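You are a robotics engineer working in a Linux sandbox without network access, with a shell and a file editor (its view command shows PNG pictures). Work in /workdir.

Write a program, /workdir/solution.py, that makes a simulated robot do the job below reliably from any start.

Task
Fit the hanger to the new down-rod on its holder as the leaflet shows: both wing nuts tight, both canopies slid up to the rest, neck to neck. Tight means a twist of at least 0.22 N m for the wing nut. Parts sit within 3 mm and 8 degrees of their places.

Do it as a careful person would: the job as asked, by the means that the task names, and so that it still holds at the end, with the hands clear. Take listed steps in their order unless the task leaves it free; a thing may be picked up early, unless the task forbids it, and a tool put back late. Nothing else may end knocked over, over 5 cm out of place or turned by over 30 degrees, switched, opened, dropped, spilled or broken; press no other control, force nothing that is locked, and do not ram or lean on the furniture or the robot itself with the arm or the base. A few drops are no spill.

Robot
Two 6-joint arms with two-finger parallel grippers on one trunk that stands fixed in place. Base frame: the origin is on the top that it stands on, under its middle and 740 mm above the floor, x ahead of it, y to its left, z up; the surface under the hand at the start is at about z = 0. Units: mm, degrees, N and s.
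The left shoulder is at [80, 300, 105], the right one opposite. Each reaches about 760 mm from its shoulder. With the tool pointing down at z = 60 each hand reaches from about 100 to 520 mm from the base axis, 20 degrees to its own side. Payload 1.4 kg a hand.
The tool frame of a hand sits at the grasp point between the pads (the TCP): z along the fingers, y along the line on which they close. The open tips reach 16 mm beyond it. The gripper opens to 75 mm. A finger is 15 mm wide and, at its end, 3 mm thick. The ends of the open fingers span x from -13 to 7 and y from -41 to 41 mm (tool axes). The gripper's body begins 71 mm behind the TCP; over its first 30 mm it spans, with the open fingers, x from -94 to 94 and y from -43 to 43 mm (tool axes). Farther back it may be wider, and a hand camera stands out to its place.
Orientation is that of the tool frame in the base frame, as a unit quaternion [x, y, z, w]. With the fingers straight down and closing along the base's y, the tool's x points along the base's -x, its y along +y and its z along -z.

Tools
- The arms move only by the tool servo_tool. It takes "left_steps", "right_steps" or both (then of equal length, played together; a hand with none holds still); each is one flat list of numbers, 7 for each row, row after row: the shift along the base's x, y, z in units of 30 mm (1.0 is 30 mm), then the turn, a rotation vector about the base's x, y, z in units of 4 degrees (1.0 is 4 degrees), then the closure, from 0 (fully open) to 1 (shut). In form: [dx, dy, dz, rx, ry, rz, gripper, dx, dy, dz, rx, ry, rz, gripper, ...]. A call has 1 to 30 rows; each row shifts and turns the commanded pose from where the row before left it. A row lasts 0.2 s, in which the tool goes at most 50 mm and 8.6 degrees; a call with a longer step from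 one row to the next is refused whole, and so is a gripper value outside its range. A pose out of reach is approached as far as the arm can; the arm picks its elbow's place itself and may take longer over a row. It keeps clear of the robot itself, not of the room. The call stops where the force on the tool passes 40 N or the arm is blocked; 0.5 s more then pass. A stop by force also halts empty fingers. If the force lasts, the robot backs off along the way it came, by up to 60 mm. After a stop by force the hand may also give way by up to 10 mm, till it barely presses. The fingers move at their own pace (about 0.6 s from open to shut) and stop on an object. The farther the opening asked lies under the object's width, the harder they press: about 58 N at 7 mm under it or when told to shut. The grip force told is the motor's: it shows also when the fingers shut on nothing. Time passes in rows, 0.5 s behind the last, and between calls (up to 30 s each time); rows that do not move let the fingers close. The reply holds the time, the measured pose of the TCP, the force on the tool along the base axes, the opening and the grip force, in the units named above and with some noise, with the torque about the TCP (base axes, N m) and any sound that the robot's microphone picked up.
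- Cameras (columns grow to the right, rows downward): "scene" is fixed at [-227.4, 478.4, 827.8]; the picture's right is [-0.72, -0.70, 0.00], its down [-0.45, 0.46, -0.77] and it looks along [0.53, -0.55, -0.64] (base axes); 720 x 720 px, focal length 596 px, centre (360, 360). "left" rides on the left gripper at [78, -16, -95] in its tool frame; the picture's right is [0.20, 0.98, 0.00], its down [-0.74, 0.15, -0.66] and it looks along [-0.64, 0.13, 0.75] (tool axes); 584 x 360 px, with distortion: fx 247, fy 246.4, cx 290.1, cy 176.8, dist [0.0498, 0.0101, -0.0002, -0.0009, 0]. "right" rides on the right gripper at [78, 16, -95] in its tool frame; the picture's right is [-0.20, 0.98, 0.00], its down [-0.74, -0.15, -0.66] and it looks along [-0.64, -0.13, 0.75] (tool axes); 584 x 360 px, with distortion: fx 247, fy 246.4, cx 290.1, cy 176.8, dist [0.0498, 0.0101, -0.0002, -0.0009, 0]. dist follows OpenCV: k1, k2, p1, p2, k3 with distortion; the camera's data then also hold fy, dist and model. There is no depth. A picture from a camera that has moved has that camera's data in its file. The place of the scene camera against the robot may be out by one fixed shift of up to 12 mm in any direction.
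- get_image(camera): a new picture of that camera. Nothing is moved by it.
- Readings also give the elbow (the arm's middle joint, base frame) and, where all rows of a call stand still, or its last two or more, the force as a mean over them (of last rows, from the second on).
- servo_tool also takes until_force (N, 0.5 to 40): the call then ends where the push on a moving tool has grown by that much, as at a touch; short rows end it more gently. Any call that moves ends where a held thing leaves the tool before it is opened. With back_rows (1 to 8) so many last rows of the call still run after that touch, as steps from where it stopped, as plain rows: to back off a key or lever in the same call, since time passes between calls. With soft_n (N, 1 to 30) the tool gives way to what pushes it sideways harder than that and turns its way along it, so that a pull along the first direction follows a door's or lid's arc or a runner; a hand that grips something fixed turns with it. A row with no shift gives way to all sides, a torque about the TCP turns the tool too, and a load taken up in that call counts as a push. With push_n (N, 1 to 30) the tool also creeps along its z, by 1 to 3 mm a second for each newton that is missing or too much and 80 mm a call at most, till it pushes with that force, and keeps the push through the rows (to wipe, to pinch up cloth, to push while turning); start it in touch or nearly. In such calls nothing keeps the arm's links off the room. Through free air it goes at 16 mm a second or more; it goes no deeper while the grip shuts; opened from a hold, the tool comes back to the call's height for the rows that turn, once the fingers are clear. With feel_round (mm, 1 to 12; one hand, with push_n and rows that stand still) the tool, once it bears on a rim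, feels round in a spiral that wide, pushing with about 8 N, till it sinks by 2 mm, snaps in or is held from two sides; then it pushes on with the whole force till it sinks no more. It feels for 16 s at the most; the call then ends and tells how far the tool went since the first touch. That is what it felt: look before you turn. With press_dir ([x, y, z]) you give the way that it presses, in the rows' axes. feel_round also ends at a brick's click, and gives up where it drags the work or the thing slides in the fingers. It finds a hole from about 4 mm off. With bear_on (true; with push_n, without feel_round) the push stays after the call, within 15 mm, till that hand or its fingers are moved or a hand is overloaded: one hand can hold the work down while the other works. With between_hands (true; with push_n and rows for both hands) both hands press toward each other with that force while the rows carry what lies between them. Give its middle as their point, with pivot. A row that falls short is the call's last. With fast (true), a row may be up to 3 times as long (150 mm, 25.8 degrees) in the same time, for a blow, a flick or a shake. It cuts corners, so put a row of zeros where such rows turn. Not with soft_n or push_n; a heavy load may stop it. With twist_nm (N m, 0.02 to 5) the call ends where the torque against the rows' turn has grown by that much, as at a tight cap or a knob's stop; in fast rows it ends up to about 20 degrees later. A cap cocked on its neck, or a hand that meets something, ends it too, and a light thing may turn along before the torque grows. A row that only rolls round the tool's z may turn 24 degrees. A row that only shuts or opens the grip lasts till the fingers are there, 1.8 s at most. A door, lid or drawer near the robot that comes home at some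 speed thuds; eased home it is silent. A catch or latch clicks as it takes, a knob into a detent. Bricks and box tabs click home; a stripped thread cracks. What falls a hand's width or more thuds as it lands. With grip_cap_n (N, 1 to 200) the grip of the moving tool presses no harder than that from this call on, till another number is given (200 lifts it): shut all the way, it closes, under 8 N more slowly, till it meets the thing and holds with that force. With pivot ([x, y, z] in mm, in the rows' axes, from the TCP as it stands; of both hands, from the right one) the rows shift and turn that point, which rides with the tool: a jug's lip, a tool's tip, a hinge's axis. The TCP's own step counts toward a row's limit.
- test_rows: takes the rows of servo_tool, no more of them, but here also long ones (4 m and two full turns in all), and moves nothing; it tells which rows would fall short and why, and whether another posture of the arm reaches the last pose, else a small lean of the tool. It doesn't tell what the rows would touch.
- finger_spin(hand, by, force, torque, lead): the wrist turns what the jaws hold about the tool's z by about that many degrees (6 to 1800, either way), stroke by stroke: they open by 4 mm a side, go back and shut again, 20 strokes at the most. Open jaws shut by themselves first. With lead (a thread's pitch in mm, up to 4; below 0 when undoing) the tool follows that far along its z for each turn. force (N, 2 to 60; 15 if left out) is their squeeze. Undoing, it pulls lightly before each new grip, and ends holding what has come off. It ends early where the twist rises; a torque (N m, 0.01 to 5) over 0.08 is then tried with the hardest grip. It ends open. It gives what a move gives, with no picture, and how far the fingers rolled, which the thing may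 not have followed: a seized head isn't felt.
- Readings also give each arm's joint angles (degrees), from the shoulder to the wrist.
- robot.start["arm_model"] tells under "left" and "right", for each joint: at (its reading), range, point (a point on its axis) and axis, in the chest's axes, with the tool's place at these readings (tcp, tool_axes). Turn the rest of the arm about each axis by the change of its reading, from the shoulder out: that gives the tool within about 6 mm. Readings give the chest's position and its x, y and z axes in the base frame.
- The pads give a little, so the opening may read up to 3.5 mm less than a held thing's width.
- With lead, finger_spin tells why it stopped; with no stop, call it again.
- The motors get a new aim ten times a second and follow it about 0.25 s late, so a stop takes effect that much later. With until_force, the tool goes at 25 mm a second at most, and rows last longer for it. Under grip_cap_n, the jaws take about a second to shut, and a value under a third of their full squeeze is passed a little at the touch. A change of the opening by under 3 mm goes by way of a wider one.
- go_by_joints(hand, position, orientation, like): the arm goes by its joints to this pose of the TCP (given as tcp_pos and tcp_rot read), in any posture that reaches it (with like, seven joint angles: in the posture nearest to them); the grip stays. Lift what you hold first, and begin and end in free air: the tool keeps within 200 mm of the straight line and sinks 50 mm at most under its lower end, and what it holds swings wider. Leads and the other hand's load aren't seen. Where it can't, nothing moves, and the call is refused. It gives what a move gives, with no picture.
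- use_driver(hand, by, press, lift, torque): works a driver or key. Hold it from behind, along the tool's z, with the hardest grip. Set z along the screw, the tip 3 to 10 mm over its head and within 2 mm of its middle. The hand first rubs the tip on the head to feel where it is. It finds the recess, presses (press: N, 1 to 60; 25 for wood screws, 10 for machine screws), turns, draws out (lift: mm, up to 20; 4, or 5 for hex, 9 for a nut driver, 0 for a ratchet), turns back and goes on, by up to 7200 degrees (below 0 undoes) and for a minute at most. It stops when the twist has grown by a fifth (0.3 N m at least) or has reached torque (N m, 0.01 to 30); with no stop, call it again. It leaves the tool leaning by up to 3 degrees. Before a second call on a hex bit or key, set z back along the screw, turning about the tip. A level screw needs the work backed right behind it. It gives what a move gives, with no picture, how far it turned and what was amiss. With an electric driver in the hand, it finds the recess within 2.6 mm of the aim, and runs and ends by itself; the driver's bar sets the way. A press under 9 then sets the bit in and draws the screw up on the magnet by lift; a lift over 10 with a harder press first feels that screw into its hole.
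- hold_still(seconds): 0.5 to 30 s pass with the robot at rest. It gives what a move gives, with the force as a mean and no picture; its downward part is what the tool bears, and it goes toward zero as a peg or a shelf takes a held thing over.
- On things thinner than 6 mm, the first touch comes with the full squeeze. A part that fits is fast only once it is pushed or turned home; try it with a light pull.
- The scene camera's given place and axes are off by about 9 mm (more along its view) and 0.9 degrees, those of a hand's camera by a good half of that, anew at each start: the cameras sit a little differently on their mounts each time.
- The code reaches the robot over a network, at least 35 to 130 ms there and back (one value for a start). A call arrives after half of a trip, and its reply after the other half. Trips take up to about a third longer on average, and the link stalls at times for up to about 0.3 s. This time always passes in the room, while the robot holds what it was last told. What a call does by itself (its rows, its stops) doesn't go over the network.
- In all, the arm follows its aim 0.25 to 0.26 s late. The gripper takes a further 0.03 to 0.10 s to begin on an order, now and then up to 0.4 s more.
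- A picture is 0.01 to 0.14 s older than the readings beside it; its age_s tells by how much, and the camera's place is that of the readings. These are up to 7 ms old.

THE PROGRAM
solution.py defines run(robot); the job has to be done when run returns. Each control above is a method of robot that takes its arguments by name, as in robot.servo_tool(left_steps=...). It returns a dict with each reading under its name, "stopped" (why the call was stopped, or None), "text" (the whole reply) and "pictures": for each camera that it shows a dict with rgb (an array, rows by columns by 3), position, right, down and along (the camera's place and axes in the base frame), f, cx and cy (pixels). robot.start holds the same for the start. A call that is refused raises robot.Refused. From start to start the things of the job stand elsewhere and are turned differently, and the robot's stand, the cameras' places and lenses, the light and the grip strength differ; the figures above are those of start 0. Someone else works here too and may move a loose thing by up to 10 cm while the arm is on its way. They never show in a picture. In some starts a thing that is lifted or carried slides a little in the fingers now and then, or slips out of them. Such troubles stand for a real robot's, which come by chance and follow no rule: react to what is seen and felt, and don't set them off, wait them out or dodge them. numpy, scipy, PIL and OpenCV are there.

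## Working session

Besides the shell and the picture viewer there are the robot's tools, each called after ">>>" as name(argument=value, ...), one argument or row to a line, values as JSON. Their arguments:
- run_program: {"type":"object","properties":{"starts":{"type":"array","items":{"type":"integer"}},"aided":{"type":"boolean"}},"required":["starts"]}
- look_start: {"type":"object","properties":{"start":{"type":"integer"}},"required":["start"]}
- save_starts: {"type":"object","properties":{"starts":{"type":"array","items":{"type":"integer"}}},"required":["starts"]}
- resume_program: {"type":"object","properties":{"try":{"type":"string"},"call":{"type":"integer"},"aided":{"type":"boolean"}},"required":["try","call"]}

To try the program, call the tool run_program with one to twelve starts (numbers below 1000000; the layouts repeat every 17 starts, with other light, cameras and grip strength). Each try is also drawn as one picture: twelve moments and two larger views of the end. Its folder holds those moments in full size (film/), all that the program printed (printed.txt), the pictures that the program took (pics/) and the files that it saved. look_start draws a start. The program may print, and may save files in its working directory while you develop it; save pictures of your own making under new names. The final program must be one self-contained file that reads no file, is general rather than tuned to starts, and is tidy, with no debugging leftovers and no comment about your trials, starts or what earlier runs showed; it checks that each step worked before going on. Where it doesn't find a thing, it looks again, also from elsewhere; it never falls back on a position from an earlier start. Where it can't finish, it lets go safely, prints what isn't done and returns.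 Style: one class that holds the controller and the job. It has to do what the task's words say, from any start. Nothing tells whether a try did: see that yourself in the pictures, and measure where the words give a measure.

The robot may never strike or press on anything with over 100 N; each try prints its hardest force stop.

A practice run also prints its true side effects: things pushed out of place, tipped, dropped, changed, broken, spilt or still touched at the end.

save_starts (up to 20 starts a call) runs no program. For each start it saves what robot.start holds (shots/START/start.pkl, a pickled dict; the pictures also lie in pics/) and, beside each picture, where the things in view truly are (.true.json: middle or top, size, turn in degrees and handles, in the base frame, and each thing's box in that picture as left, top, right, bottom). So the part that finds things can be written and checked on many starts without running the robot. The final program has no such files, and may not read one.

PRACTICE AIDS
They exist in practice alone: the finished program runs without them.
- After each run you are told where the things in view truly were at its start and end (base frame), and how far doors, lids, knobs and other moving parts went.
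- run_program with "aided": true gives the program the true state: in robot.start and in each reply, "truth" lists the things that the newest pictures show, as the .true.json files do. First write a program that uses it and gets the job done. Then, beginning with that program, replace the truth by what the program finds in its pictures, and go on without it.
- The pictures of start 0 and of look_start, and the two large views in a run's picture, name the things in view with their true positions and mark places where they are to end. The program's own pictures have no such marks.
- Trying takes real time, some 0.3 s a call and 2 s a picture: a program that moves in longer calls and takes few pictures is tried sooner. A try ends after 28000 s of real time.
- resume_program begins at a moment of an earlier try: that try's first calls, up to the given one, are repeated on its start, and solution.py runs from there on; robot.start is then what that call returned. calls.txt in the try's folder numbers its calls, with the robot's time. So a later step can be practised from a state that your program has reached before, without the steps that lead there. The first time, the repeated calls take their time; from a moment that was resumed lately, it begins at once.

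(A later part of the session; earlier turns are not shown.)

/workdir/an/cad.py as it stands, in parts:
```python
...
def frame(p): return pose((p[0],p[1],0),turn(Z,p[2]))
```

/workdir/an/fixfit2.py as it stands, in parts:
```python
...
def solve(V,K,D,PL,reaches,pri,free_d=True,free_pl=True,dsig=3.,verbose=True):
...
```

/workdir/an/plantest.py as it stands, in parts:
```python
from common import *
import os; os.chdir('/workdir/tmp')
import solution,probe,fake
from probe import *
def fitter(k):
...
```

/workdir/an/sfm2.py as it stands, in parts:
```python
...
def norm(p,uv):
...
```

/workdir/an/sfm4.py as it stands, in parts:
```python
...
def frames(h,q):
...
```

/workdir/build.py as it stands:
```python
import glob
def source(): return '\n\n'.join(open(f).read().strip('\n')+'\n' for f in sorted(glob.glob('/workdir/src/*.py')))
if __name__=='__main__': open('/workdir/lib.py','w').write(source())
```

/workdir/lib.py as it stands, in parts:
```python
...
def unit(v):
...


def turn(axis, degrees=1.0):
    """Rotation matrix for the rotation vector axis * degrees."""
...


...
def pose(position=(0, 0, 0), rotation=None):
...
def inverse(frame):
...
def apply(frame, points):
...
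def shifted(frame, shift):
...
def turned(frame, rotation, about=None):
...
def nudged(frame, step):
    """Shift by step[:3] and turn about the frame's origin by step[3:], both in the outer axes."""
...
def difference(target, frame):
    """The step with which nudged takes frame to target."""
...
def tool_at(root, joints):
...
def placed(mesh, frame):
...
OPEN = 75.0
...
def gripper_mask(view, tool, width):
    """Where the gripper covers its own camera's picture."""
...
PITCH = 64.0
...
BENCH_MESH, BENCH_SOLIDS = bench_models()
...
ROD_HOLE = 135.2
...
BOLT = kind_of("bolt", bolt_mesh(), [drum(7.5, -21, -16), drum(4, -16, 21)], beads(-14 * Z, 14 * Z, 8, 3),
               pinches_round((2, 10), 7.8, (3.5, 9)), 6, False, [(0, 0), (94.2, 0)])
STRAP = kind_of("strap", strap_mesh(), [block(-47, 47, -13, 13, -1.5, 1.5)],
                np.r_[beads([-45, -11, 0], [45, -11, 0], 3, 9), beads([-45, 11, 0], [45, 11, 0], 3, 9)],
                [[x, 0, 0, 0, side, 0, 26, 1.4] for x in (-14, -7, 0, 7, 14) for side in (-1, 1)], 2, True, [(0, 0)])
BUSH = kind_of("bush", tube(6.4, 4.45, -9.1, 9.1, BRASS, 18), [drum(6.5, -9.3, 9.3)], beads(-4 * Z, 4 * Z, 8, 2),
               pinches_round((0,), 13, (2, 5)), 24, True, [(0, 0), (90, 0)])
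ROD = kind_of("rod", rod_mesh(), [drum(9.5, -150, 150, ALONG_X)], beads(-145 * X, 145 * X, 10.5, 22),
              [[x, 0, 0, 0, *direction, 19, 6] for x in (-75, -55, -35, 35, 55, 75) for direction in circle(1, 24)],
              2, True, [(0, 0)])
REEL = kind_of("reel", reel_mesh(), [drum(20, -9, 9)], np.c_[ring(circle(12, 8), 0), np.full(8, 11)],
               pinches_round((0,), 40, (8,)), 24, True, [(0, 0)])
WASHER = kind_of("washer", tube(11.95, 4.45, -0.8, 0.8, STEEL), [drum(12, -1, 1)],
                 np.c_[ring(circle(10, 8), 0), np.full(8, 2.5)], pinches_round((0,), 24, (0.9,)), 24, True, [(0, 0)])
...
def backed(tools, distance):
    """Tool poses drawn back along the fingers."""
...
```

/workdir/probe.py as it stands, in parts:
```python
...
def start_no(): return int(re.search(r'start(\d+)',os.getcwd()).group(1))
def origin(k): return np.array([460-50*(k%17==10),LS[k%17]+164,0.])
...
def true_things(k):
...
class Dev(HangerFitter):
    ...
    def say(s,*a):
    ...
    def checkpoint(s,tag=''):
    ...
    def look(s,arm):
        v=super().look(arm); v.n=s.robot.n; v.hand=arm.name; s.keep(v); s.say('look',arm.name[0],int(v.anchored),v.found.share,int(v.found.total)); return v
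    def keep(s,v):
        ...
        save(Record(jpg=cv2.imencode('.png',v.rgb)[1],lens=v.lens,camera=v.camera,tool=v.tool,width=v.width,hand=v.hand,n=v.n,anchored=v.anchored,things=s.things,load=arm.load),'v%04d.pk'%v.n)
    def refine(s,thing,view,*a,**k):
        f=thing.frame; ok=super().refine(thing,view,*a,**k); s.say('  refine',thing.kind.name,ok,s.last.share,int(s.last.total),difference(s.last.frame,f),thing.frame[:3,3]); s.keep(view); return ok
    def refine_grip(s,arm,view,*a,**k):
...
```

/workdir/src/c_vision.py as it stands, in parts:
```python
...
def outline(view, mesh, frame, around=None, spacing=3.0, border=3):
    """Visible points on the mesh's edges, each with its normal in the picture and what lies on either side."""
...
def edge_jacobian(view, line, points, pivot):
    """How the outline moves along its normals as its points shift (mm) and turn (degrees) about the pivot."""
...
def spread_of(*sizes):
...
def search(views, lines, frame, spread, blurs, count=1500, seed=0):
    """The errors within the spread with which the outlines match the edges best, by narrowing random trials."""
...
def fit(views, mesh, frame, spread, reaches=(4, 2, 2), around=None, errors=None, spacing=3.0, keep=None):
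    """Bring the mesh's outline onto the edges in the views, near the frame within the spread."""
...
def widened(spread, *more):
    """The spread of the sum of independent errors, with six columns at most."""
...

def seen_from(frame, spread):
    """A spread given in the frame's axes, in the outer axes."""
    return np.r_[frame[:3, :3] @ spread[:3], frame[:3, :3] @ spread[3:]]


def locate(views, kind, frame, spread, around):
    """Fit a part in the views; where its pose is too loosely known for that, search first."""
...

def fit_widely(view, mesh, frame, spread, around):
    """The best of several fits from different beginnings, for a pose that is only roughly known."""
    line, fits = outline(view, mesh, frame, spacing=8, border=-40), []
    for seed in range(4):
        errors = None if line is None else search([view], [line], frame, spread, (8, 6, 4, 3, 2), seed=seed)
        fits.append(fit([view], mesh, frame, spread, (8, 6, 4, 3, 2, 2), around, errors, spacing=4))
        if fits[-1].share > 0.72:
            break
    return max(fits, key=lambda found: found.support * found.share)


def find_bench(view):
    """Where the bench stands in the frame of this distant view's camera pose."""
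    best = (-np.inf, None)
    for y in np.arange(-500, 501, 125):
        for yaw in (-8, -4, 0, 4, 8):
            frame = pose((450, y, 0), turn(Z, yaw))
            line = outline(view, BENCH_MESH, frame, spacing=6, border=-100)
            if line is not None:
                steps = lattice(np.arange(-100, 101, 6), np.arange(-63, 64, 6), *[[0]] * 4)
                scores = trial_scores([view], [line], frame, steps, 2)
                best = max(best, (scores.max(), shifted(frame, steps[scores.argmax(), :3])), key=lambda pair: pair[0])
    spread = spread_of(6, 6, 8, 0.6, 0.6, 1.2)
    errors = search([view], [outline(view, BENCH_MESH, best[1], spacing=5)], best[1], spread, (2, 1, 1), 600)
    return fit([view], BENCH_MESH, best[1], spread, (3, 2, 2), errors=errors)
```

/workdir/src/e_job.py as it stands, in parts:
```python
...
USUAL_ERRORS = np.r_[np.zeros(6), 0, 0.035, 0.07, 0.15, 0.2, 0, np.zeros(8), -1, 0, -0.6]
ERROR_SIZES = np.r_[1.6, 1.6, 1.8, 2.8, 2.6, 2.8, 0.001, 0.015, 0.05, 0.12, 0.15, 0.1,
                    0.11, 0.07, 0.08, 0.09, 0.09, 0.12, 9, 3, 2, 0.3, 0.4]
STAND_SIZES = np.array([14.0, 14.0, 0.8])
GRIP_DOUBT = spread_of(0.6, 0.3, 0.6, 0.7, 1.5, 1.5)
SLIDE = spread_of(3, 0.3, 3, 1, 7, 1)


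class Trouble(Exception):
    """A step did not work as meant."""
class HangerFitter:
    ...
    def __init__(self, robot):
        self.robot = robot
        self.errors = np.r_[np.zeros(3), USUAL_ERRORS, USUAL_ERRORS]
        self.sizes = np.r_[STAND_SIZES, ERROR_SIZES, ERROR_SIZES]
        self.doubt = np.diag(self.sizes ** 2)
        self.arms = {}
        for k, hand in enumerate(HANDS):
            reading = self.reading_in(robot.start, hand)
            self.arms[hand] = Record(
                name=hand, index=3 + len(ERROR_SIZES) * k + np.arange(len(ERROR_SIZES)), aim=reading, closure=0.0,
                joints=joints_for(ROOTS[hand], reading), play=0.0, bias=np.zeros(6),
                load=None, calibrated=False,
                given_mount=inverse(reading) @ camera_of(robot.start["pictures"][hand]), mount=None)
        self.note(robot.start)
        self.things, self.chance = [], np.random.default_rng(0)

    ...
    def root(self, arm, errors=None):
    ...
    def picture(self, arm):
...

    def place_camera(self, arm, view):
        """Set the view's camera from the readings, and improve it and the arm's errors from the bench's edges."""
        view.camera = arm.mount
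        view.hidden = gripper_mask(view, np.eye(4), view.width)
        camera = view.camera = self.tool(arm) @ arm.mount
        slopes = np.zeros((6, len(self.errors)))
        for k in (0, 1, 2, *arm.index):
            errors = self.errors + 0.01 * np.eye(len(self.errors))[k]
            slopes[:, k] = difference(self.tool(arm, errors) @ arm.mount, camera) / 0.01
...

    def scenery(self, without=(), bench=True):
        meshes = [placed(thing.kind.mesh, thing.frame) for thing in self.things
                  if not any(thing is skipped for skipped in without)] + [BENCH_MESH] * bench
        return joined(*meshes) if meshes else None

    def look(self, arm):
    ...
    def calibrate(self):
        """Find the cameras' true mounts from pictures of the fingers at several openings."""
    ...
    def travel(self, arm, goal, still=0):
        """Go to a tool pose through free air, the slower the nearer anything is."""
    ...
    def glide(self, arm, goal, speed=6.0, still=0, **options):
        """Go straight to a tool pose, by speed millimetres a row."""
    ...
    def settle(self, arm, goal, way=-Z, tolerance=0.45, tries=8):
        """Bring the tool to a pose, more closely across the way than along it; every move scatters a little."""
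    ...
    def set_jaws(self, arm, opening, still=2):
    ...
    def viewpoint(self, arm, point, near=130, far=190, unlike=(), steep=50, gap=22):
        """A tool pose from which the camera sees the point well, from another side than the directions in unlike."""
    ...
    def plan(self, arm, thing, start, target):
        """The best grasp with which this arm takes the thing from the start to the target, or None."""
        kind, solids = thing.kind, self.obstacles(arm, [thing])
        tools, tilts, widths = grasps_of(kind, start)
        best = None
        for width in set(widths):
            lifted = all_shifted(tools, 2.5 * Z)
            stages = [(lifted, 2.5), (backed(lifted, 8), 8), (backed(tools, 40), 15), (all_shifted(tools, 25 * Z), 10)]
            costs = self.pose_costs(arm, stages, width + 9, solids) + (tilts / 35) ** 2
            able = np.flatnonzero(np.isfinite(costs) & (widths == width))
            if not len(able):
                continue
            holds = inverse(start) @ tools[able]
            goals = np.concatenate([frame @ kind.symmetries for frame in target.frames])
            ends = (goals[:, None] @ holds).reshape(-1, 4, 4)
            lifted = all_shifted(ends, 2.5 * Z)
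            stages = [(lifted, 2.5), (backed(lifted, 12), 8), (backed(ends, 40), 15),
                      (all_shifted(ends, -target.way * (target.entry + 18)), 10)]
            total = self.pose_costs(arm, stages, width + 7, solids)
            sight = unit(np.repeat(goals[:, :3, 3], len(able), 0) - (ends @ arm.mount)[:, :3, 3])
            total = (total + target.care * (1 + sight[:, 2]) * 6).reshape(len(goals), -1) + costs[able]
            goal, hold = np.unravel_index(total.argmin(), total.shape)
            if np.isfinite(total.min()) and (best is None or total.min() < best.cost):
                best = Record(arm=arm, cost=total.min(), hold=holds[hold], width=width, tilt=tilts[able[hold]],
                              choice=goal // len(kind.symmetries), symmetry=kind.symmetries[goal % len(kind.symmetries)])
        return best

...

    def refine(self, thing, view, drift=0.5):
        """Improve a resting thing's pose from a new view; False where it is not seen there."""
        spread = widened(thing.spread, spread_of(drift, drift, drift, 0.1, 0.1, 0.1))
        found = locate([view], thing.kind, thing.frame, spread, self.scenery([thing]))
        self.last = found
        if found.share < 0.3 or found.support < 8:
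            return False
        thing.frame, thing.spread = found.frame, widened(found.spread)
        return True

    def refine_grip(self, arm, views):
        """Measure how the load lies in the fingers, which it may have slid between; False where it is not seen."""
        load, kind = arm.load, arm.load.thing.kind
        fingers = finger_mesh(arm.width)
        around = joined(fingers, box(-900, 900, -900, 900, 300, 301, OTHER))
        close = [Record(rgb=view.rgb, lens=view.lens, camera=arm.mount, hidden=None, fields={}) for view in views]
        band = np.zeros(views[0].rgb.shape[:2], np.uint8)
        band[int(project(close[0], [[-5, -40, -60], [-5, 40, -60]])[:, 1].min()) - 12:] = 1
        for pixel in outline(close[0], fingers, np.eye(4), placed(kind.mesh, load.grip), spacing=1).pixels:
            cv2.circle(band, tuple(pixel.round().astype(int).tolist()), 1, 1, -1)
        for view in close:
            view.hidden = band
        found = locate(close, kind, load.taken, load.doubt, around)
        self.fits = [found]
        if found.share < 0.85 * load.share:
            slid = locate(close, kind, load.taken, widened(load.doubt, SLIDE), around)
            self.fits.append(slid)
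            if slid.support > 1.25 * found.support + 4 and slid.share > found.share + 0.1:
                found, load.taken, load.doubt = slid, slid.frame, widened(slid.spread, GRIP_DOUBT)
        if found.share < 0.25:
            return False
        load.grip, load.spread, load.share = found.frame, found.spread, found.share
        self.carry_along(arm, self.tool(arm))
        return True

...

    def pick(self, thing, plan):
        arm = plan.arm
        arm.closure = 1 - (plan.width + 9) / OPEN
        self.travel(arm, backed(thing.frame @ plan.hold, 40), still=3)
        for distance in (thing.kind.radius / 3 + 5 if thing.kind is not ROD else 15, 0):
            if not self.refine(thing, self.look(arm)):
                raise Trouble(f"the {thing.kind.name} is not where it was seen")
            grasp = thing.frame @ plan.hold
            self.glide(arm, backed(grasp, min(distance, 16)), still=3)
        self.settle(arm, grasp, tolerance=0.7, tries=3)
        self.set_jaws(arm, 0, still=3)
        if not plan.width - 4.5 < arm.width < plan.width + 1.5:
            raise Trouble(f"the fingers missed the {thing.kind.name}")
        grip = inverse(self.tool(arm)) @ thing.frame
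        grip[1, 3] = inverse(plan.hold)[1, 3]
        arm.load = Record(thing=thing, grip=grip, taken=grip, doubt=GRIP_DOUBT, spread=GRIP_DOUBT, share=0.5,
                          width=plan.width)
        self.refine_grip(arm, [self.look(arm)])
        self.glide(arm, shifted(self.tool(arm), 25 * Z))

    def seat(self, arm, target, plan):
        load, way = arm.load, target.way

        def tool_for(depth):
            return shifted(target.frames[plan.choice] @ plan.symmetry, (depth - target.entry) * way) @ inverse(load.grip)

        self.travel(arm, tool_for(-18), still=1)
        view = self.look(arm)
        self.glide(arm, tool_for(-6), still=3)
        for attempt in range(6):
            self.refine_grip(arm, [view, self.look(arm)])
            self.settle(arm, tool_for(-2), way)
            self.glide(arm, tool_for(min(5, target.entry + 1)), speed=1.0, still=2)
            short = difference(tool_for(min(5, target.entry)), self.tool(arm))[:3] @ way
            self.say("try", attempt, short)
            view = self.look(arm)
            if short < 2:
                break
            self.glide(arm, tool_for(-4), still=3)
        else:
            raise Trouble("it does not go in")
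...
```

```bash
cd /workdir && python - <<'E'
import re
p='src/e_job.py'; s=open(p).read()
s=s.replace('''STAND_SIZES = np.array([14.0, 14.0, 0.8])
''','''STAND_SIZES = np.array([14.0, 14.0, 0.8])
WATCHED = slice(-6, None)
VIEW_NOISE = spread_of(0.15, 0.15, 0.15, 0.04, 0.04, 0.04)
''')
s=s.replace('''        self.errors = np.r_[np.zeros(3), USUAL_ERRORS, USUAL_ERRORS]
        self.sizes = np.r_[STAND_SIZES, ERROR_SIZES, ERROR_SIZES]
''','''        self.errors = np.r_[np.zeros(3), USUAL_ERRORS, USUAL_ERRORS, np.zeros(6)]
        self.sizes = np.r_[STAND_SIZES, ERROR_SIZES, ERROR_SIZES, np.zeros(6)]
        self.watched = None
''')
a=s.index('    def place_camera'); b=s.index('    def scenery')
s=s[:a]+'''    def camera_slopes(self, arm, point):
        """How a point that rides with the camera moves and turns with each of the errors."""
        tool, slopes = self.tool(arm), np.zeros((6, len(self.errors)))
        rider = inverse(tool) @ pose(point)
        for k in (0, 1, 2, *arm.index):
            errors = self.errors.copy()
            errors[k] += 0.01
            slopes[:, k] = difference(self.tool(arm, errors) @ rider, tool @ rider) / 0.01
        return slopes

    def absorb(self, found, slopes, spread, doubt):
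        """Update the errors from a fit within the spread, whose pose depends on them by the slopes."""
        gain = doubt @ np.linalg.solve(spread, slopes).T
        self.errors = self.errors + gain @ found.errors
        self.doubt = doubt - gain @ (np.eye(6) - found.doubt) @ gain.T
        if self.watched:
            self.watched.frame = nudged(self.watched.frame, self.errors[WATCHED])
            self.watched.spread = root_of(self.doubt[WATCHED, WATCHED])
        self.errors[WATCHED] = 0

    def place_camera(self, arm, view):
        """Set the view's camera from the readings, and improve it and the arm's errors from the bench's edges."""
        view.camera = arm.mount
        view.hidden = gripper_mask(view, np.eye(4), view.width)
        camera = view.camera = self.tool(arm) @ arm.mount
        centre = pose(camera[:3, 3])
        slopes = -self.camera_slopes(arm, camera[:3, 3])
        mesh, around = placed(BENCH_MESH, inverse(centre)), self.scenery(bench=False)
        more = np.zeros(len(self.errors))
        more[arm.index] = 0.3 * ERROR_SIZES
        best = None
        for doubt in (self.doubt, self.doubt + np.diag(more ** 2)):
            spread = root_of(slopes @ doubt @ slopes.T + VIEW_NOISE ** 2)
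            found = fit_bench(view, mesh, centre, spread, around)
            needed = max(np.interp(found.loose, (1.5, 5), (0.45, 0.6)), best[0].share + 0.1 if best else 0)
            if found.share > needed and found.support > np.interp(found.loose, (1.5, 8), (20, 110)):
                best = found, slopes, spread, doubt
            if found.loose > 8 or found.share > 0.58 or found.total < 200:
                break
        view.anchored = best is not None
        view.found = best[0] if best else found  #dev
        if best:
            self.absorb(*best)
            view.camera = nudged(camera, -best[2] @ best[0].errors)
        view.tool = view.camera @ inverse(arm.mount)
        return view

'''+s[b:]
a=s.index('    def refine(self'); b=s.index('    def refine_grip')
s=s[:a]+'''    def watch(self, thing):
        """Carry this thing's pose along with the arms' errors from now on."""
        self.watched = thing
        self.doubt[WATCHED, :] = self.doubt[:, WATCHED] = 0
        if thing:
            self.doubt[WATCHED, WATCHED] = thing.spread @ thing.spread.T

    def refine(self, arm, thing, view, leeways=(0.0, 2.5), least=0.45):
        """Improve a resting thing's pose from the arm's newest view; False where it is not seen there."""
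        if thing is not self.watched:
            self.watch(thing)
        slopes = -self.camera_slopes(arm, thing.frame[:3, 3])
        slopes[:, WATCHED] = np.eye(6)
        around, best = self.scenery([thing]), None
        for leeway in leeways:
            doubt = self.doubt.copy()
            doubt[WATCHED, WATCHED] += spread_of(leeway, leeway, 0.3 * leeway, leeway, leeway, 3 * leeway) ** 2
            spread = root_of(slopes @ doubt @ slopes.T + VIEW_NOISE ** 2)
            found = locate([view], thing.kind, thing.frame, spread, around)
            self.last = found  #dev
            if found.support > 6 and found.share > (best[0].share + 0.15 if best else least):
                best = found, slopes, spread, doubt
            if found.share > 0.62:
                break
        if best:
            self.absorb(*best)
            view.camera = self.tool(arm) @ arm.mount
        return best is not None

'''+s[b:]
s=s.replace("        self.fits = [found]\n","        self.fits = [found]  #dev\n").replace("            self.fits.append(slid)\n","            self.fits.append(slid)  #dev\n")
a=s.index('    def pick(self')
s=s[:a]+'''    def pick(self, thing, plan):
        arm, kind = plan.arm, thing.kind
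        arm.closure = 1 - (plan.width + 9) / OPEN
        self.travel(arm, backed(thing.frame @ plan.hold, 40), still=3)
        for distance in (min(kind.radius / 3 + 7, 16), 0):
            if not self.refine(arm, thing, self.look(arm)):
                raise Trouble(f"the {kind.name} is not where it was seen")
            grasp = thing.frame @ plan.hold
            if distance:
                self.glide(arm, backed(grasp, distance), still=3)
        if plan.thin:
            self.settle(arm, shifted(grasp, 3 * Z), tolerance=0.8, tries=3)
            self.glide(arm, shifted(grasp, -1.3 * Z), speed=2.5, still=1)
        else:
            self.settle(arm, grasp, tolerance=0.7, tries=3)
        self.set_jaws(arm, 0, still=3)
        if not plan.width - 4.5 < arm.width < plan.width + 1.5:
            raise Trouble(f"the fingers missed the {kind.name}")
        grip = inverse(self.tool(arm)) @ thing.frame
        grip[1, 3] = inverse(plan.hold)[1, 3]
        self.watch(None)
        arm.load = Record(thing=thing, grip=grip, taken=grip, doubt=GRIP_DOUBT, spread=GRIP_DOUBT, share=0.5,
                          width=plan.width)
        self.glide(arm, shifted(self.tool(arm), 25 * Z), still=2)
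        if not self.refine_grip(arm, [self.look(arm)]):
            raise Trouble(f"the {kind.name} is not seen in the fingers")

    def measure_bolts(self, arm, view):
        """Find how the bolts stand in their pockets."""
        seen = []
        for bolt in self.bolts:
            bolt.spread = widened(bolt.spread * 0.5, BOLT_PLAY)
            self.watch(bolt)
            seen.append(self.refine(arm, bolt, view, leeways=(0.0,), least=0.4))
        self.watch(None)
        return seen

    def onto_bolts(self, goal, target, depth):
        """The goal, moved sideways to where the bolts stand at that depth under their tips."""
        if not target.bolts:
            return goal
        posts = np.array([apply(self.bolts[k].frame, (21 - max(depth, 0)) * Z) for k in target.bolts])
        offsets = (posts - target.marks) * [1, 1, 0]
        yaw = np.degrees((offsets[-1, 0] - offsets[0, 0]) / PITCH)
        return shifted(turned(goal, turn(Z, yaw)), offsets.mean(0))

    def engage(self, arm, target, goal):
        """Start the load onto its place by light tries, each checked in a picture. Gives its tool poses by depth."""
        load, way, aside = arm.load, target.way, np.zeros(3)

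        def tool_for(depth):
            place = self.onto_bolts(goal, target, depth)
            return shifted(place, (depth - target.entry) * way + aside) @ inverse(load.grip)

        self.travel(arm, tool_for(-18), still=2)
        view = self.look(arm)
        sight = unit(np.cross(way, np.cross(target.marks.mean(0) - view.camera[:3, 3], way)))
        self.refine_grip(arm, [view])
        for attempt in range(12):
            self.glide(arm, tool_for(-5), still=3)
            if not self.refine_grip(arm, [self.look(arm)]):
                raise Trouble(f"the {load.thing.kind.name} is not seen in the fingers")
            aside = PECKS[attempt % len(PECKS)] @ [sight, np.cross(way, sight)]
            self.settle(arm, tool_for(-2), way, tries=4)
            self.glide(arm, tool_for(min(5, target.entry + 0.5)), speed=2.0, still=2)
            short = difference(tool_for(min(5, target.entry)), self.tool(arm))[:3] @ way
            self.refine_grip(arm, [self.look(arm)])
            left, off = self.distance_home(load.thing, goal, target)
            self.say("try", attempt, short, "depth", target.entry - left, "off", off)  #dev
            if short < 2.2 and target.entry - left > 2.5 and off < 3:
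                return tool_for
        raise Trouble(f"the {load.thing.kind.name} does not go onto its place")

    @staticmethod
    def distance_home(thing, goal, target):
        """How far the thing's bores are at worst from their places, along the way and across it."""
        offsets = target.marks - apply(thing.frame @ inverse(goal), target.marks)
        along = offsets @ target.way
        return along.max(), np.linalg.norm(offsets - along[:, None] * target.way, axis=1).max()

    def seat(self, arm, target, plan):
        load, thing, way = arm.load, arm.load.thing, target.way
        goal = target.frames[plan.choice] @ plan.symmetry
        tool_for = self.engage(arm, target, goal)
        depth, jams = 5.0, 0
        while depth < target.entry + 0.8:
            depth = min(depth + 7, target.entry + 0.8)
            self.glide(arm, tool_for(depth), speed=2.5, still=1)
            error = difference(tool_for(min(depth, target.entry)), self.tool(arm))[:3]
            self.say("down", depth, error)  #dev
            if error @ way > 2.5 or np.linalg.norm(np.cross(error, way)) > 3:
                jams += 1
                if jams > 4:
                    raise Trouble(f"the {thing.kind.name} jams")
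                depth -= max(error @ way, 0) + 2
                self.glide(arm, tool_for(depth), still=3)
                self.refine_grip(arm, [self.look(arm)])
        self.refine_grip(arm, [self.look(arm)])
        self.say("home", self.distance_home(thing, goal, target))  #dev
        self.set_jaws(arm, load.width + 7)
        thing.frame, thing.spread, arm.load = goal, spread_of(0.5, 0.5, 0.3, 0.7, 0.7, 1.5), None
        self.glide(arm, backed(self.tool(arm), 40), speed=8, still=3)
        view = self.look(arm)
        if thing.kind is BOLT:
            self.bolts.append(thing)
        else:
            self.refine(arm, thing, view)
        self.measure_bolts(arm, view)
'''
s=s.replace('''SLIDE = spread_of(3, 0.3, 3, 1, 7, 1)
''','''SLIDE = spread_of(3, 0.3, 3, 1, 7, 1)
BOLT_PLAY = np.c_[spread_of(0.25, 0.25, 0.1, 0, 0, 1), [0.3, 0, 0, 0, 0.8, 0], [0, -0.3, 0, 0.8, 0, 0]]
PECKS = np.array([[0, 0], [0, 0], [0.8, 0], [-0.8, 0], [0, 0.7], [0, -0.7], [1.5, 0], [-1.5, 0]])
''')
s=s.replace("self.things, self.chance = [], np.random.default_rng(0)","self.things, self.bolts, self.chance = [], [], np.random.default_rng(0)")
s=s.replace("best = Record(arm=arm, cost=total.min(), hold=holds[hold], width=width, tilt=tilts[able[hold]],","best = Record(arm=arm, cost=total.min(), hold=holds[hold], width=width, tilt=tilts[able[hold]],\n                              thin=kind in (STRAP, WASHER),")
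s=s.replace("thin=kind in (STRAP, WASHER)","thin=kind is STRAP or kind is WASHER")
open(p,'w').write(s)

p='src/c_vision.py'; s=open(p).read()
a=s.index('def fit_widely'); b=s.index('def find_bench')
s=s[:a]+'''def fit_bench(view, mesh, frame, spread, around):
    """Fit the bench in a hand's view; the more loosely its pose is known, the wider the search that goes before."""
    line, fits = outline(view, mesh, frame, spacing=8, border=-30), []
    loose = 0 if line is None else np.median(np.linalg.norm(
        edge_jacobian(view, line, apply(frame, line.points), frame[:3, 3]) @ spread, axis=1))
    for seed in range(4 if loose > 5 else 1):
        blurs, reaches = ((8, 6, 4, 3, 2), (8, 6, 4, 3, 2, 2)) if loose > 5 else ((3, 2, 1), (4, 2))
        errors = search([view], [line], frame, spread, blurs, int(min(250 * loose, 1500)), seed) if loose > 1.2 else None
        fits.append(fit([view], mesh, frame, spread, reaches, around, errors, spacing=4))
        fits[-1].loose = loose
        if fits[-1].share > 0.72:
            break
    return max(fits, key=lambda found: found.support * found.share)


'''+s[b:]
s=s.replace('''def seen_from(''','''def root_of(doubt):
    """The spread that has this covariance."""
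    return np.linalg.cholesky(doubt + 1e-6 * np.eye(6))


def seen_from(''')
open(p,'w').write(s)

p='probe.py'; s=open(p).read()
s=s.replace("v.found.share,int(v.found.total)); return v","v.found.share,int(v.found.total),v.found.loose); return v")
s=s.replace('''    def refine(s,thing,view,*a,**k):
        f=thing.frame; ok=super().refine(thing,view,*a,**k); s.say('  refine',thing.kind.name,ok,s.last.share,int(s.last.total),difference(s.last.frame,f),thing.frame[:3,3]); s.keep(view); return ok''','''    def refine(s,arm,thing,view,*a,**k):
        f=thing.frame; ok=super().refine(arm,thing,view,*a,**k); s.say('  refine',thing.kind.name,ok,s.last.share,int(s.last.total),difference(s.last.frame,f),thing.frame[:3,3]); s.keep(view); return ok''')
open(p,'w').write(s)
E
cat > solution.py <<'E'
import sys; sys.path.insert(0,'/workdir')
from probe import *
import traceback
def T(p,entry,marks,bolts,R=None,way=-Z): return Record(frames=[pose(p,R)],entry=entry,way=way,care=1,marks=np.array(marks,float),bolts=bolts)
A=lambda z:(0,0,z); B=lambda z:(0,-64,z)
STEPS=[(BOLT,T(A(55.5),5.5,[A(34.5)],[])),(BOLT,T(B(55.5),5.5,[B(34.5)],[])),(STRAP,T((0,-32,41.5),36.5,[A(40),B(40)],[0,1],turn(Z,90))),(BUSH,T(A(52.3),33.5,[A(43)],[0])),
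  (ROD,T((0,-64-ROD_HOLE,52.5),33.5,[B(43)],[1],turn(Z,90))),(REEL,T(A(52),19,[A(43)],[0])),(STRAP,T((0,-32,63.5),14.5,[A(62),B(62)],[0,1],turn(Z,90))),(WASHER,T(A(66.5),11,[A(65.5)],[0])),(WASHER,T(B(66.5),11,[B(65.5)],[1]))]
def park(s,a): s.travel(a,tool_at(s.root(a),np.array([60*(1 if a.name=="left" else -1),-10,100,70,0,0.])))
def run(robot):
    s=Dev(robot); k=start_no()
    try:
        if not s.resumed:
            s.errors[:2]=-origin(k)[:2]; s.things=true_things(k); s.calibrate(); s.step=0; s.busy=None
            for a in s.arms.values():
                un=[]
                for p in ((-100,0,0),(-40,-60,20),(-100,-150,0)) if a.name=='left' else ((-150,-400,0),(-100,-280,0),(-50,-450,0)):
                    t=s.viewpoint(a,np.array(p,float),220,300,un,gap=38)
                    if t is None: s.say('no view',p); continue
                    s.travel(a,t,3); v=s.look(a); un.append(unit(p-v.camera[:3,3]))
                park(s,a)
        while s.step<len(STEPS):
            s.checkpoint(s.step); kind,target=STEPS[s.step]
            plans=[(p,t) for t in s.things if t.kind is kind and not t.done for a in s.arms.values() for p in [s.plan(a,t,t.frame,target)] if p]
            if not plans and s.busy: park(s,s.busy); s.busy=None; continue
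            if not plans: s.say('no plan',kind.name); break
            plan,thing=min(plans,key=lambda x:x[0].cost); a=plan.arm; s.say('PLAN',kind.name,a.name,plan.cost,plan.tilt)
            if s.busy and s.busy is not a: park(s,s.busy)
            s.busy=a
            s.travel(a,s.viewpoint(a,thing.frame[:3,3]),3); s.refine(a,thing,s.look(a))
            s.pick(thing,plan); s.say('picked',a.width); s.seat(a,target,plan); thing.done=True; s.step+=1
        s.checkpoint('end')
    except Exception: s.say(traceback.format_exc())
E
python build.py && python -c "import lib" && cd an && python plantest.py 4 5 8
```

```text
4 bolt l 0.5 -15|bolt l 4.9 38|strap l 1.4 -15|bush l 0.8 -22|rod l 0.7 0|reel l 3.4 22|strap l 5.3 15|washer l 0.6 -22|washer l 0.6 -15 3.9
5 bolt l 0.6 -15|bolt l 1.3 -15|strap l 0.5 -15|bush l 0.8 -22|rod l 3.0 0|reel NONE|strap l 1.3 -30|washer l 0.6 -22|washer l 0.6 -15 5.3
8 bolt l 0.6 -15|bolt l 0.5 -15|strap l 0.5 -15|bush l 0.8 -22|rod r 2.4 -8|reel l 0.6 -22|strap l 2.9 15|washer l 0.6 -22|washer l 0.6 -22 6.0
```

>>> run_program(
  starts=[4,8,25],
  aided=true,
)

```text
start 4: the program ran to its end; ended at 106 s after 59 calls; force stops 0; side effects: none; picture: runs/012_start4/film.png
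truly, at the start (base frame, mm): hanger bolt middle [222.0, 381.0, 21.0], turned 122.0 degrees; hanger bolt middle [603.0, 511.0, 21.0], turned 138.0 degrees; hanger strap middle [261.0, 225.0, 2.0], turned -88.0 degrees; new down-rod middle [153.0, 13.0, 9.0], turned 117.0 degrees; brass bush middle [449.0, 486.0, 17.0], turned -31.0 degrees; rubber reel middle [414.0, 303.0, 9.0], turned -94.0 degrees; hanger strap middle [386.0, 67.0, 2.0], turned -66.0 degrees; wide washer middle [309.0, 494.0, 9.0], turned -123.0 degrees; wide washer middle [357.0, 512.0, 9.0], turned -88.0 degrees; new canopy middle [362.0, -3.0, 26.0], turned 28.0 degrees; new canopy middle [412.0, -343.0, 26.0], turned 100.0 degrees; wing nut middle [363.0, 583.0, 9.0], turned -101.0 degrees; wing nut middle [401.0, 215.0, 9.0], turned 92.0 degrees; yellow test lead middle [287.0, 700.0, 3.0]; yellow plug middle [399.0, 642.0, 7.0], turned -90.0 degrees; yellow plug middle [399.0, 758.0, 7.0], turned -90.0 degrees
truly, at the end (base frame, mm): hanger bolt middle [460.0, 314.0, 56.0], turned -30.0 degrees; hanger bolt middle [603.0, 511.0, 21.0], turned 138.0 degrees; hanger strap middle [261.0, 225.0, 2.0], turned -88.0 degrees; new down-rod middle [153.0, 13.0, 9.0], turned 117.0 degrees; brass bush middle [449.0, 486.0, 17.0], turned -31.0 degrees; rubber reel middle [414.0, 303.0, 9.0], turned -94.0 degrees; hanger strap middle [386.0, 67.0, 2.0], turned -66.0 degrees; wide washer middle [309.0, 494.0, 9.0], turned -123.0 degrees; wide washer middle [357.0, 512.0, 9.0], turned -88.0 degrees; new canopy middle [362.0, -3.0, 26.0], turned 28.0 degrees; new canopy middle [412.0, -343.0, 26.0], turned 100.0 degrees; wing nut middle [363.0, 583.0, 9.0], turned -101.0 degrees; wing nut middle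 [401.0, 215.0, 9.0], turned 92.0 degrees; yellow plug middle [399.0, 642.0, 7.0], turned -90.0 degrees; yellow test lead middle [287.0, 700.0, 3.0]; hanger leaflet middle [606.0, 150.0, 214.0], turned -90.0 degrees

start 8: the program ran to its end; ended at 396 s after 253 calls; force stops 0; side effects: hg washer is still touched; picture: runs/012_start8/film.png
truly, at the start (base frame, mm): hanger bolt middle [373.0, 346.0, 29.0], turned 179.0 degrees; hanger bolt middle [190.0, 194.0, 21.0], turned 144.0 degrees; hanger strap middle [274.0, 205.0, 2.0], turned -107.0 degrees; new down-rod middle [156.0, -71.0, 9.0], turned 85.0 degrees; brass bush middle [228.0, 513.0, 9.0], turned 88.0 degrees; rubber reel middle [396.0, 207.0, 9.0], turned 26.0 degrees; hanger strap middle [326.0, -19.0, 4.0], turned -80.0 degrees; wide washer middle [421.0, 341.0, 9.0], turned -116.0 degrees; wide washer middle [361.0, 387.0, 9.0], turned -63.0 degrees; new canopy middle [428.0, -336.0, 26.0], turned -44.0 degrees; new canopy middle [398.0, -183.0, 26.0], turned 22.0 degrees; wing nut middle [329.0, 495.0, 9.0], turned -56.0 degrees; wing nut middle [593.0, 360.0, 9.0], turned 138.0 degrees; yellow plug middle [399.0, 542.0, 7.0], turned -90.0 degrees; hanger leaflet middle [606.0, 50.0, 214.0], turned -90.0 degrees; yellow test lead middle [287.0, 600.0, 3.0]
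truly, at the end (base frame, mm): hanger bolt middle [460.0, 150.0, 56.0], turned 150.0 degrees; hanger bolt middle [460.0, 214.0, 56.0], turned -30.0 degrees; hanger strap middle [460.0, 182.0, 42.0], turned 90.0 degrees; new down-rod middle [459.0, 16.0, 53.0], turned -90.0 degrees; rubber reel middle [461.0, 214.0, 53.0], turned -118.0 degrees; hanger strap middle [461.0, 182.0, 63.0], turned 90.0 degrees; wide washer middle [421.0, 341.0, 9.0], turned -116.0 degrees; wide washer middle [368.0, 384.0, 9.0], turned -23.0 degrees; new canopy middle [428.0, -336.0, 26.0], turned -44.0 degrees; wing nut middle [329.0, 495.0, 9.0], turned -56.0 degrees; wing nut middle [593.0, 360.0, 9.0], turned 138.0 degrees; yellow plug middle [399.0, 542.0, 7.0], turned -90.0 degrees; yellow test lead middle [287.0, 600.0, 3.0]; black plug middle [399.0, 717.0, 7.0], turned -90.0 degrees; hanger leaflet middle [606.0, 50.0, 214.0], turned -90.0 degrees

start 25: the program ran to its end; ended at 402 s after 258 calls; force stops 0; side effects: none; picture: runs/012_start25/film.png
truly, at the start (base frame, mm): hanger bolt middle [373.0, 346.0, 29.0], turned 179.0 degrees; hanger bolt middle [190.0, 194.0, 21.0], turned 144.0 degrees; hanger strap middle [274.0, 205.0, 2.0], turned -107.0 degrees; new down-rod middle [156.0, -71.0, 9.0], turned 85.0 degrees; brass bush middle [228.0, 513.0, 9.0], turned 88.0 degrees; rubber reel middle [396.0, 207.0, 9.0], turned 26.0 degrees; hanger strap middle [326.0, -19.0, 4.0], turned -80.0 degrees; wide washer middle [421.0, 341.0, 9.0], turned -116.0 degrees; wide washer middle [361.0, 387.0, 9.0], turned -63.0 degrees; new canopy middle [428.0, -336.0, 26.0], turned -44.0 degrees; new canopy middle [398.0, -183.0, 26.0], turned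 22.0 degrees; wing nut middle [329.0, 495.0, 9.0], turned -56.0 degrees; wing nut middle [593.0, 360.0, 9.0], turned 138.0 degrees; yellow plug middle [399.0, 542.0, 7.0], turned -90.0 degrees; hanger leaflet middle [606.0, 50.0, 214.0], turned -90.0 degrees; yellow test lead middle [287.0, 600.0, 3.0]
truly, at the end (base frame, mm): hanger bolt middle [460.0, 214.0, 56.0], turned -30.0 degrees; hanger bolt middle [460.0, 150.0, 56.0], turned -30.0 degrees; hanger strap middle [461.0, 181.0, 42.0], turned 90.0 degrees; new down-rod middle [460.0, 15.0, 53.0], turned -90.0 degrees; rubber reel middle [461.0, 213.0, 53.0], turned -120.0 degrees; hanger strap middle [461.0, 182.0, 63.0], turned -90.0 degrees; wide washer middle [442.0, 337.0, 9.0], turned -63.0 degrees; wide washer middle [407.0, 285.0, 1.0], turned -58.0 degrees; wing nut middle [329.0, 495.0, 9.0], turned -56.0 degrees; wing nut middle [593.0, 360.0, 9.0], turned 138.0 degrees; yellow plug middle [399.0, 542.0, 7.0], turned -90.0 degrees; yellow test lead middle [287.0, 600.0, 3.0]; hanger leaflet middle [606.0, 50.0, 214.0], turned -90.0 degrees
```

```bash
cd /workdir/runs; tail -12 012_start4/log.txt; echo; grep -v "look\|refine bolt" 012_start8/log.txt | cut -c1-170 | sed -n '8,200p' | grep -v "grip True"
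```

```text
#57 t103 c22 look l 0 1.0 28 3.55
#57 t103 c23   refine bolt True 0.45 83 [ 0.71  2.19  0.68 -0.34 -0.44 -0.74] [144.12 198.03  21.23]
#59 t106 c23 look l 0 0.99 15 4.22
#59 t106 c23   refine bolt False 0.39 95 [-0.9  -0.59 -0.17  0.14 -0.74  0.25] [144.12 198.03  21.23]
#59 t106 c23 Traceback (most recent call last):
  File "solution.py", line 30, in run
    s.pick(thing,plan); s.say('picked',a.width); s.seat(a,target,plan); thing.done=True; s.step+=1
    ~~~~~~^^^^^^^^^^^^
  File "/workdir/lib.py", line 1321, in pick
    raise Trouble(f"the {kind.name} is not where it was seen")
lib.Trouble: the bolt is not where it was seen


#49 t81 c14 try 0 -0.12 depth 4.08 off 0.73
#50 t82 c14 down 6.3 [-0.05 -0.09 -0.47]
#51 t82 c15 home (np.float64(0.9934824311933426), np.float64(0.6375479611689253))
#54 t86 c15 CHECKPOINT 1
#54 t86 c16 PLAN bolt left 0.6 -15.0
#65 t101 c17 picked 6.4
#75 t113 c18 try 0 -0.93 depth 5.52 off 1.22
#76 t114 c18 down 6.3 [-0.24 -0.71  0.77]
#77 t114 c18 home (np.float64(-0.19866200939176082), np.float64(1.4617634536520836))
#80 t118 c18 CHECKPOINT 2
#80 t118 c19 PLAN strap left 0.54 -15.0
#82 t123 c20   refine strap True 0.87 155 [ 0.09  0.03 -0.56  0.05  0.07  0.39] [-185.92   -8.97    1.51]
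#84 t127 c20   refine strap True 0.97 234 [-0.11 -0.13 -0.12 -0.11 -0.02 -0.08] [-185.93   -9.03    1.38]
#86 t130 c20   refine strap True 0.96 246 [ 0.33  0.22 -0.1  -0.12 -0.04 -0.11] [-185.78   -8.97    1.31]
#91 t136 c21 picked 24.6
#102 t153 c22 try 0 -1.73 depth 6.28 off 2.25
#103 t155 c22 down 12.0 [0.4  0.81 0.17]
#104 t156 c22 down 19.0 [ 0.15  0.12 -0.07]
#105 t158 c22 down 26.0 [ 0.17 -0.35  0.2 ]
#106 t159 c22 down 33.0 [0.28 0.16 0.37]
#107 t160 c22 down 37.3 [ 0.66 -0.08  0.37]
#108 t160 c22 home (np.float64(0.4127155348020466), np.float64(0.718954838486684))
#111 t164 c22   refine strap True 0.94 209 [ 0.31 -0.58 -0.35 -0.09 -0.01 -0.03] [  0.27 -32.46  41.31]
#111 t164 c23 CHECKPOINT 3
#111 t164 c23 PLAN bush left 0.88 -15.0
#113 t170 c24   refine bush True 0.81 94 [-1.16  1.43  0.29  0.25 -0.02 -0.04] [-233.11  300.36    9.14]
#115 t176 c24   refine bush True 0.8 65 [-1.48  0.17  0.29  0.08  0.18  0.14] [-233.41  300.11    9.54]
#117 t179 c25   refine bush True 0.77 75 [ 0.24 -0.14 -0.33  0.06  0.09  0.03] [-233.14  300.18    9.25]
#122 t185 c25 picked 11.0
#131 t202 c26 try 0 0.76 depth 3.95 off 0.98
#132 t204 c26 down 12.0 [ 0.54 -0.36 -0.25]
#133 t205 c26 down 19.0 [ 0.64  1.37 -0.69]
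#134 t206 c26 down 26.0 [0.82 1.05 2.39]
#135 t208 c26 down 33.0 [-0.16  0.66 -1.29]
#136 t209 c26 down 34.3 [0.53 0.32 0.63]
#137 t209 c26 home (np.float64(0.07214345469805039), np.float64(1.0408345037599902))
#140 t213 c26   refine bush True 0.96 49 [ 0.61  0.02  0.03  0.08 -0.02 -0.02] [ 0.49  0.02 52.3 ]
#140 t213 c27 CHECKPOINT 4
#140 t213 c27 PLAN rod right 2.18 -7.5
#143 t224 c28   refine rod True 0.95 176 [-1.73 -0.56  0.41  0.21  0.02 -0.05] [-305.56 -285.56    9.18]
#145 t231 c29   refine rod True 0.88 131 [ 1.34  1.88 -0.26 -0.16 -0.11 -0.07] [-304.77 -284.17    9.38]
#147 t234 c29   refine rod True 0.78 135 [ 0.42  0.27 -0.03  0.01 -0.02  0.04] [-304.65 -284.04    9.4 ]
#153 t241 c29 picked 18.3
#164 t260 c31 try 0 -3.82 depth 10.93 off 3.12
#172 t269 c31 try 1 -0.05 depth 6.94 off 0.72
#173 t270 c31 down 12.0 [0.19 0.13 2.17]
#174 t272 c31 down 19.0 [ 0.49  0.89 -0.18]
#175 t273 c31 down 26.0 [0.38 1.07 0.31]
#176 t274 c32 down 33.0 [0.4  0.55 1.41]
#177 t275 c32 down 34.3 [ 1.01 -0.21  1.24]
#178 t275 c32 home (np.float64(-0.22803617795496223), np.float64(0.4370695865692337))
#181 t279 c32   refine rod True 0.93 137 [-0.47 -0.21  0.   -0.1   0.02 -0.41] [  -0.37 -199.35   52.53]
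#181 t279 c32 CHECKPOINT 5
#181 t279 c33 PLAN reel left 0.66 -22.5
#184 t288 c33   refine reel True 0.81 169 [-0.2   0.5  -0.02  0.15 -0.12 -0.3 ] [-64.2   -6.51   8.98]
#187 t296 c34   refine reel True 0.64 131 [-0.07 -0.14  0.33 -0.09 -0.03 -0.02] [-64.25  -6.6    9.22]
#189 t299 c34   refine reel True 0.72 153 [-0.04 -0.07  0.09 -0.1   0.03 -0.06] [-64.3   -6.65   9.31]
#195 t307 c35 picked 39.1
#206 t325 c36 try 0 -1.07 depth 5.74 off 1.79
#207 t327 c36 down 12.0 [-0.23 -0.69 -1.33]
#208 t328 c36 down 19.0 [ 0.88  0.65 -0.14]
#209 t330 c36 down 19.8 [ 0.52  0.23 -0.14]
#210 t330 c36 home (np.float64(0.9262394489814625), np.float64(1.2912040941460883))
#213 t333 c37   refine reel True 0.85 127 [ 1.33  0.49  0.15  0.1   0.55 -0.53] [ 1.32  0.49 52.13]
#213 t333 c37 CHECKPOINT 6
#213 t333 c37 PLAN strap left 2.57 0.0
#215 t339 c38   refine strap True 0.92 136 [ 0.19  0.44 -0.74  0.26  0.03 -1.25] [-133.81 -232.58    3.35]
#217 t344 c38   refine strap True 0.95 188 [-0.28 -0.19  0.02  0.87  0.08  0.49] [-133.94 -232.77    3.41]
#219 t346 c39   refine strap True 0.94 208 [-0.16 -0.09 -0.    0.34 -0.02  0.14] [-134.02 -232.81    3.43]
#226 t355 c39 picked 24.9
#236 t371 c40 try 0 -1.74 depth 6.64 off 1.31
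#237 t373 c40 down 12.0 [ 0.31 -0.05  0.58]
#238 t374 c40 down 15.3 [ 0.2  -0.43  0.84]
#239 t374 c41 home (np.float64(-0.1986990850490784), np.float64(1.476461148897863))
#242 t378 c41   refine strap True 0.94 189 [ 1.09  0.04 -0.3   0.21 -0.02 -0.23] [  0.9  -31.97  63.33]
#242 t378 c41 CHECKPOINT 7
#242 t378 c42 PLAN washer left 0.67 -22.5
#244 t383 c42   refine washer True 1.0 115 [ 0.52  0.3  -0.34  0.    0.    0.05] [-98.48 173.29   8.69]
#246 t386 c43   refine washer True 1.0 98 [-0.22  0.09  0.06  0.01  0.01  0.01] [-98.6  173.33   8.74]
#248 t389 c43   refine washer True 1.0 107 [-0.09  0.13  0.04  0.02 -0.    0.  ] [-98.66 173.38   8.79]
#253 t396 c43 Traceback (most recent call last):
  File "solution.py", line 30, in run
    s.pick(thing,plan); s.say('picked',a.width); s.seat(a,target,plan); thing.done=True; s.step+=1
    ~~~~~~^^^^^^^^^^^^
  File "/workdir/lib.py", line 1332, in pick
    raise Trouble(f"the fingers missed the {kind.name}")
lib.Trouble: the fingers missed the washer
```

```bash
cd /workdir/runs; grep "try\|home\|PLAN\|picked" 012_start25/log.txt | cut -c1-140; tail -32 012_start25/log.txt | cut -c1-170
```

```text
#26 t43 c12 PLAN bolt left 0.6 -15.0
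#36 t58 c14 picked 6.0
#47 t76 c15 try 0 3.48 depth -0.04 off 2.7
#54 t83 c15 try 1 3.2 depth 0.3 off 2.9
#62 t92 c16 try 2 -0.02 depth 3.91 off 0.36
#64 t93 c16 home (np.float64(1.4908578795697025), np.float64(0.3769839613637664))
#67 t97 c17 PLAN bolt left 0.6 -15.0
#78 t116 c19 picked 6.0
#87 t130 c20 try 0 -0.7 depth 4.53 off 0.39
#89 t132 c20 home (np.float64(0.20557068492105657), np.float64(0.5254609725051606))
#92 t135 c21 PLAN strap left 0.53 -15.0
#105 t156 c23 picked 24.6
#116 t174 c24 try 0 -0.74 depth 4.64 off 1.16
#122 t180 c24 home (np.float64(1.5515836588051428), np.float64(1.0655480834809652))
#125 t184 c25 PLAN bush left 0.87 -15.0
#137 t204 c26 picked 11.7
#147 t216 c27 try 0 0.51 depth 3.85 off 1.56
#153 t224 c28 home (np.float64(-0.416058830207767), np.float64(0.966903433627249))
#156 t227 c29 PLAN rod right 2.3 -7.5
#168 t255 c31 picked 18.1
#179 t274 c32 try 0 -2.62 depth 9.62 off 2.64
#185 t280 c32 home (np.float64(0.8494850014730488), np.float64(0.34328188069426546))
#188 t284 c33 PLAN reel left 0.66 -22.5
#202 t312 c35 picked 38.9
#213 t331 c37 try 0 -1.36 depth 5.66 off 1.81
#219 t338 c37 home (np.float64(2.349169310973174), np.float64(1.6898711712920027))
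#222 t343 c38 PLAN strap left 2.82 15.0
#233 t362 c40 picked 24.6
#243 t375 c42 try 0 -1.11 depth 6.14 off 1.06
#246 t378 c43 home (np.float64(-0.12850717155826175), np.float64(1.0020003717563215))
#249 t382 c44 PLAN washer left 0.68 -22.5
    s.pick(thing,plan); s.say('picked',a.width); s.seat(a,target,plan); thing.done=True; s.step+=1
#235 t366 c41 look l 1 0.78 381 0.91
#235 t366 c41   grip True [((0.92), 267)] [ 0.08 -0.1  -0.22 -0.13  0.18  0.07] sd [0.09 0.07 0.19 0.43 0.16 0.15]
#237 t368 c41 look l 1 0.8 432 0.82
#237 t368 c41   grip True [((0.93), 268)] [-0.01  0.01  0.03 -0.02  0.    0.  ] sd [0.09 0.07 0.19 0.43 0.16 0.15]
#243 t375 c42 look l 1 0.76 452 0.79
#243 t375 c42   grip True [((0.76), 267), ((0.76), 268)] [ 0.02  0.02 -0.06  0.17  0.02 -0.04] sd [0.09 0.09 0.21 0.43 0.17 0.15]
#243 t375 c42 try 0 -1.11 depth 6.14 off 1.06
#244 t377 c42 down 12.0 [ 0.98 -0.53  1.25]
#245 t378 c42 down 15.3 [ 0.83 -0.63  0.84]
#246 t378 c42 look l 1 0.75 475 0.77
#246 t378 c43   grip True [((0.73), 270)] [-0.06 -0.01  0.06  0.01 -0.08  0.09] sd [0.1  0.09 0.21 0.44 0.2  0.16]
#246 t378 c43 home (np.float64(-0.12850717155826175), np.float64(1.0020003717563215))
#249 t382 c43 look l 1 0.76 428 0.87
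#249 t382 c43   refine strap True 0.95 226 [ 0.63  0.57  0.24  0.2  -0.13 -0.38] [  0.51 -31.58  63.62]
#249 t382 c43   refine bolt True 0.52 26 [ 0.06  0.06 -0.   -0.09  0.07 -0.  ] [ 0.2   0.11 55.5 ]
#249 t382 c43   refine bolt True 0.85 22 [ 0.28 -0.17  0.06  0.28  0.39  0.  ] [  0.24 -64.13  55.51]
#249 t382 c43 CHECKPOINT 7
#249 t382 c44 PLAN washer left 0.68 -22.5
#251 t387 c44 look l 1 0.72 253 1.47
#251 t387 c45   refine washer True 0.99 122 [ 0.8   0.6  -0.34 -0.    0.01  0.05] [-98.22 173.59   8.69]
#253 t394 c45 look l 1 0.87 254 1.35
#253 t394 c45   refine washer True 0.94 103 [-0.21 -0.18  0.31 -0.    0.05  0.03] [-98.35 173.49   8.97]
#255 t397 c45 look l 1 0.87 257 1.22
#255 t397 c45   refine washer True 0.92 109 [ 0.05 -0.11  0.32  0.03  0.06  0.02] [-98.36 173.45   9.27]
#258 t402 c45 Traceback (most recent call last):
  File "solution.py", line 30, in run
    s.pick(thing,plan); s.say('picked',a.width); s.seat(a,target,plan); thing.done=True; s.step+=1
    ~~~~~~^^^^^^^^^^^^
  File "/workdir/lib.py", line 1332, in pick
    raise Trouble(f"the fingers missed the {kind.name}")
lib.Trouble: the fingers missed the washer
```

```bash
cd /workdir/runs; tail -42 012_start25/texts.txt | grep -v "^right\|chest\|elbow" | cut -c1-200 | tail -24;  tail -32 012_start8/texts.txt | grep -v "^right\|chest\|elbow" | cut -c1-200 | tail -18; cd ../an;  python show.py 012_start25 255 012_start8 248 012_start4 57 59 both r=34 s=300 c=4
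```

```text
left_tcp_rot: [0.849, -0.486, 0.178, 0.107]
left_contact_force: [-2.3, 2.5, 9.8]
left_torque: [0.02, 0.25, -0.1]
left_gripper_width: 32.7
left_gripper_force: 0.1
left_joint angles: [-36.8, 16.7, 0.0, 116.3, 50.4, 66.3, 82.9]
left joints allow a turn about the tool's z of: [210.0, -30.0]
#258 servo_tool {'left_steps': 3}
time_s: 401.5
left_tcp_pos: [364.5, 392.4, 27.5]
left_tcp_rot: [0.848, -0.485, 0.183, 0.11]
left_contact_force: [-0.1, 0.9, 2.2]
left_mean force: [-3.22, 0.94, 7.77]
left_torque: [0.07, 0.09, -0.03]
left_gripper_width: 0.1
left_gripper_force: 45.4
left_joint angles: [-36.8, 17.0, 0.0, 116.0, 50.5, 65.6, 82.9]
left joints allow a turn about the tool's z of: [210.0, -30.0]
stopped in row 1 (left hand): the held thing left the tool; the commanded pose is now the measured one
left joints allow a turn about the tool's z of: [200.0, -50.0]
#253 servo_tool {'left_steps': 3}
time_s: 395.9
left_tcp_pos: [364.4, 389.4, 27.9]
left_tcp_rot: [0.776, -0.59, 0.172, 0.14]
left_contact_force: [-2.5, 1.5, 9.6]
left_mean force: [-1.6, 2.97, 9.35]
left_torque: [0.07, 0.05, -0.05]
left_gripper_width: 0.0
left_gripper_force: 46.1
left_joint angles: [-35.5, 24.2, 0.0, 106.4, 59.5, 66.4, 67.8]
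left joints allow a turn about the tool's z of: [200.0, -50.0]
```

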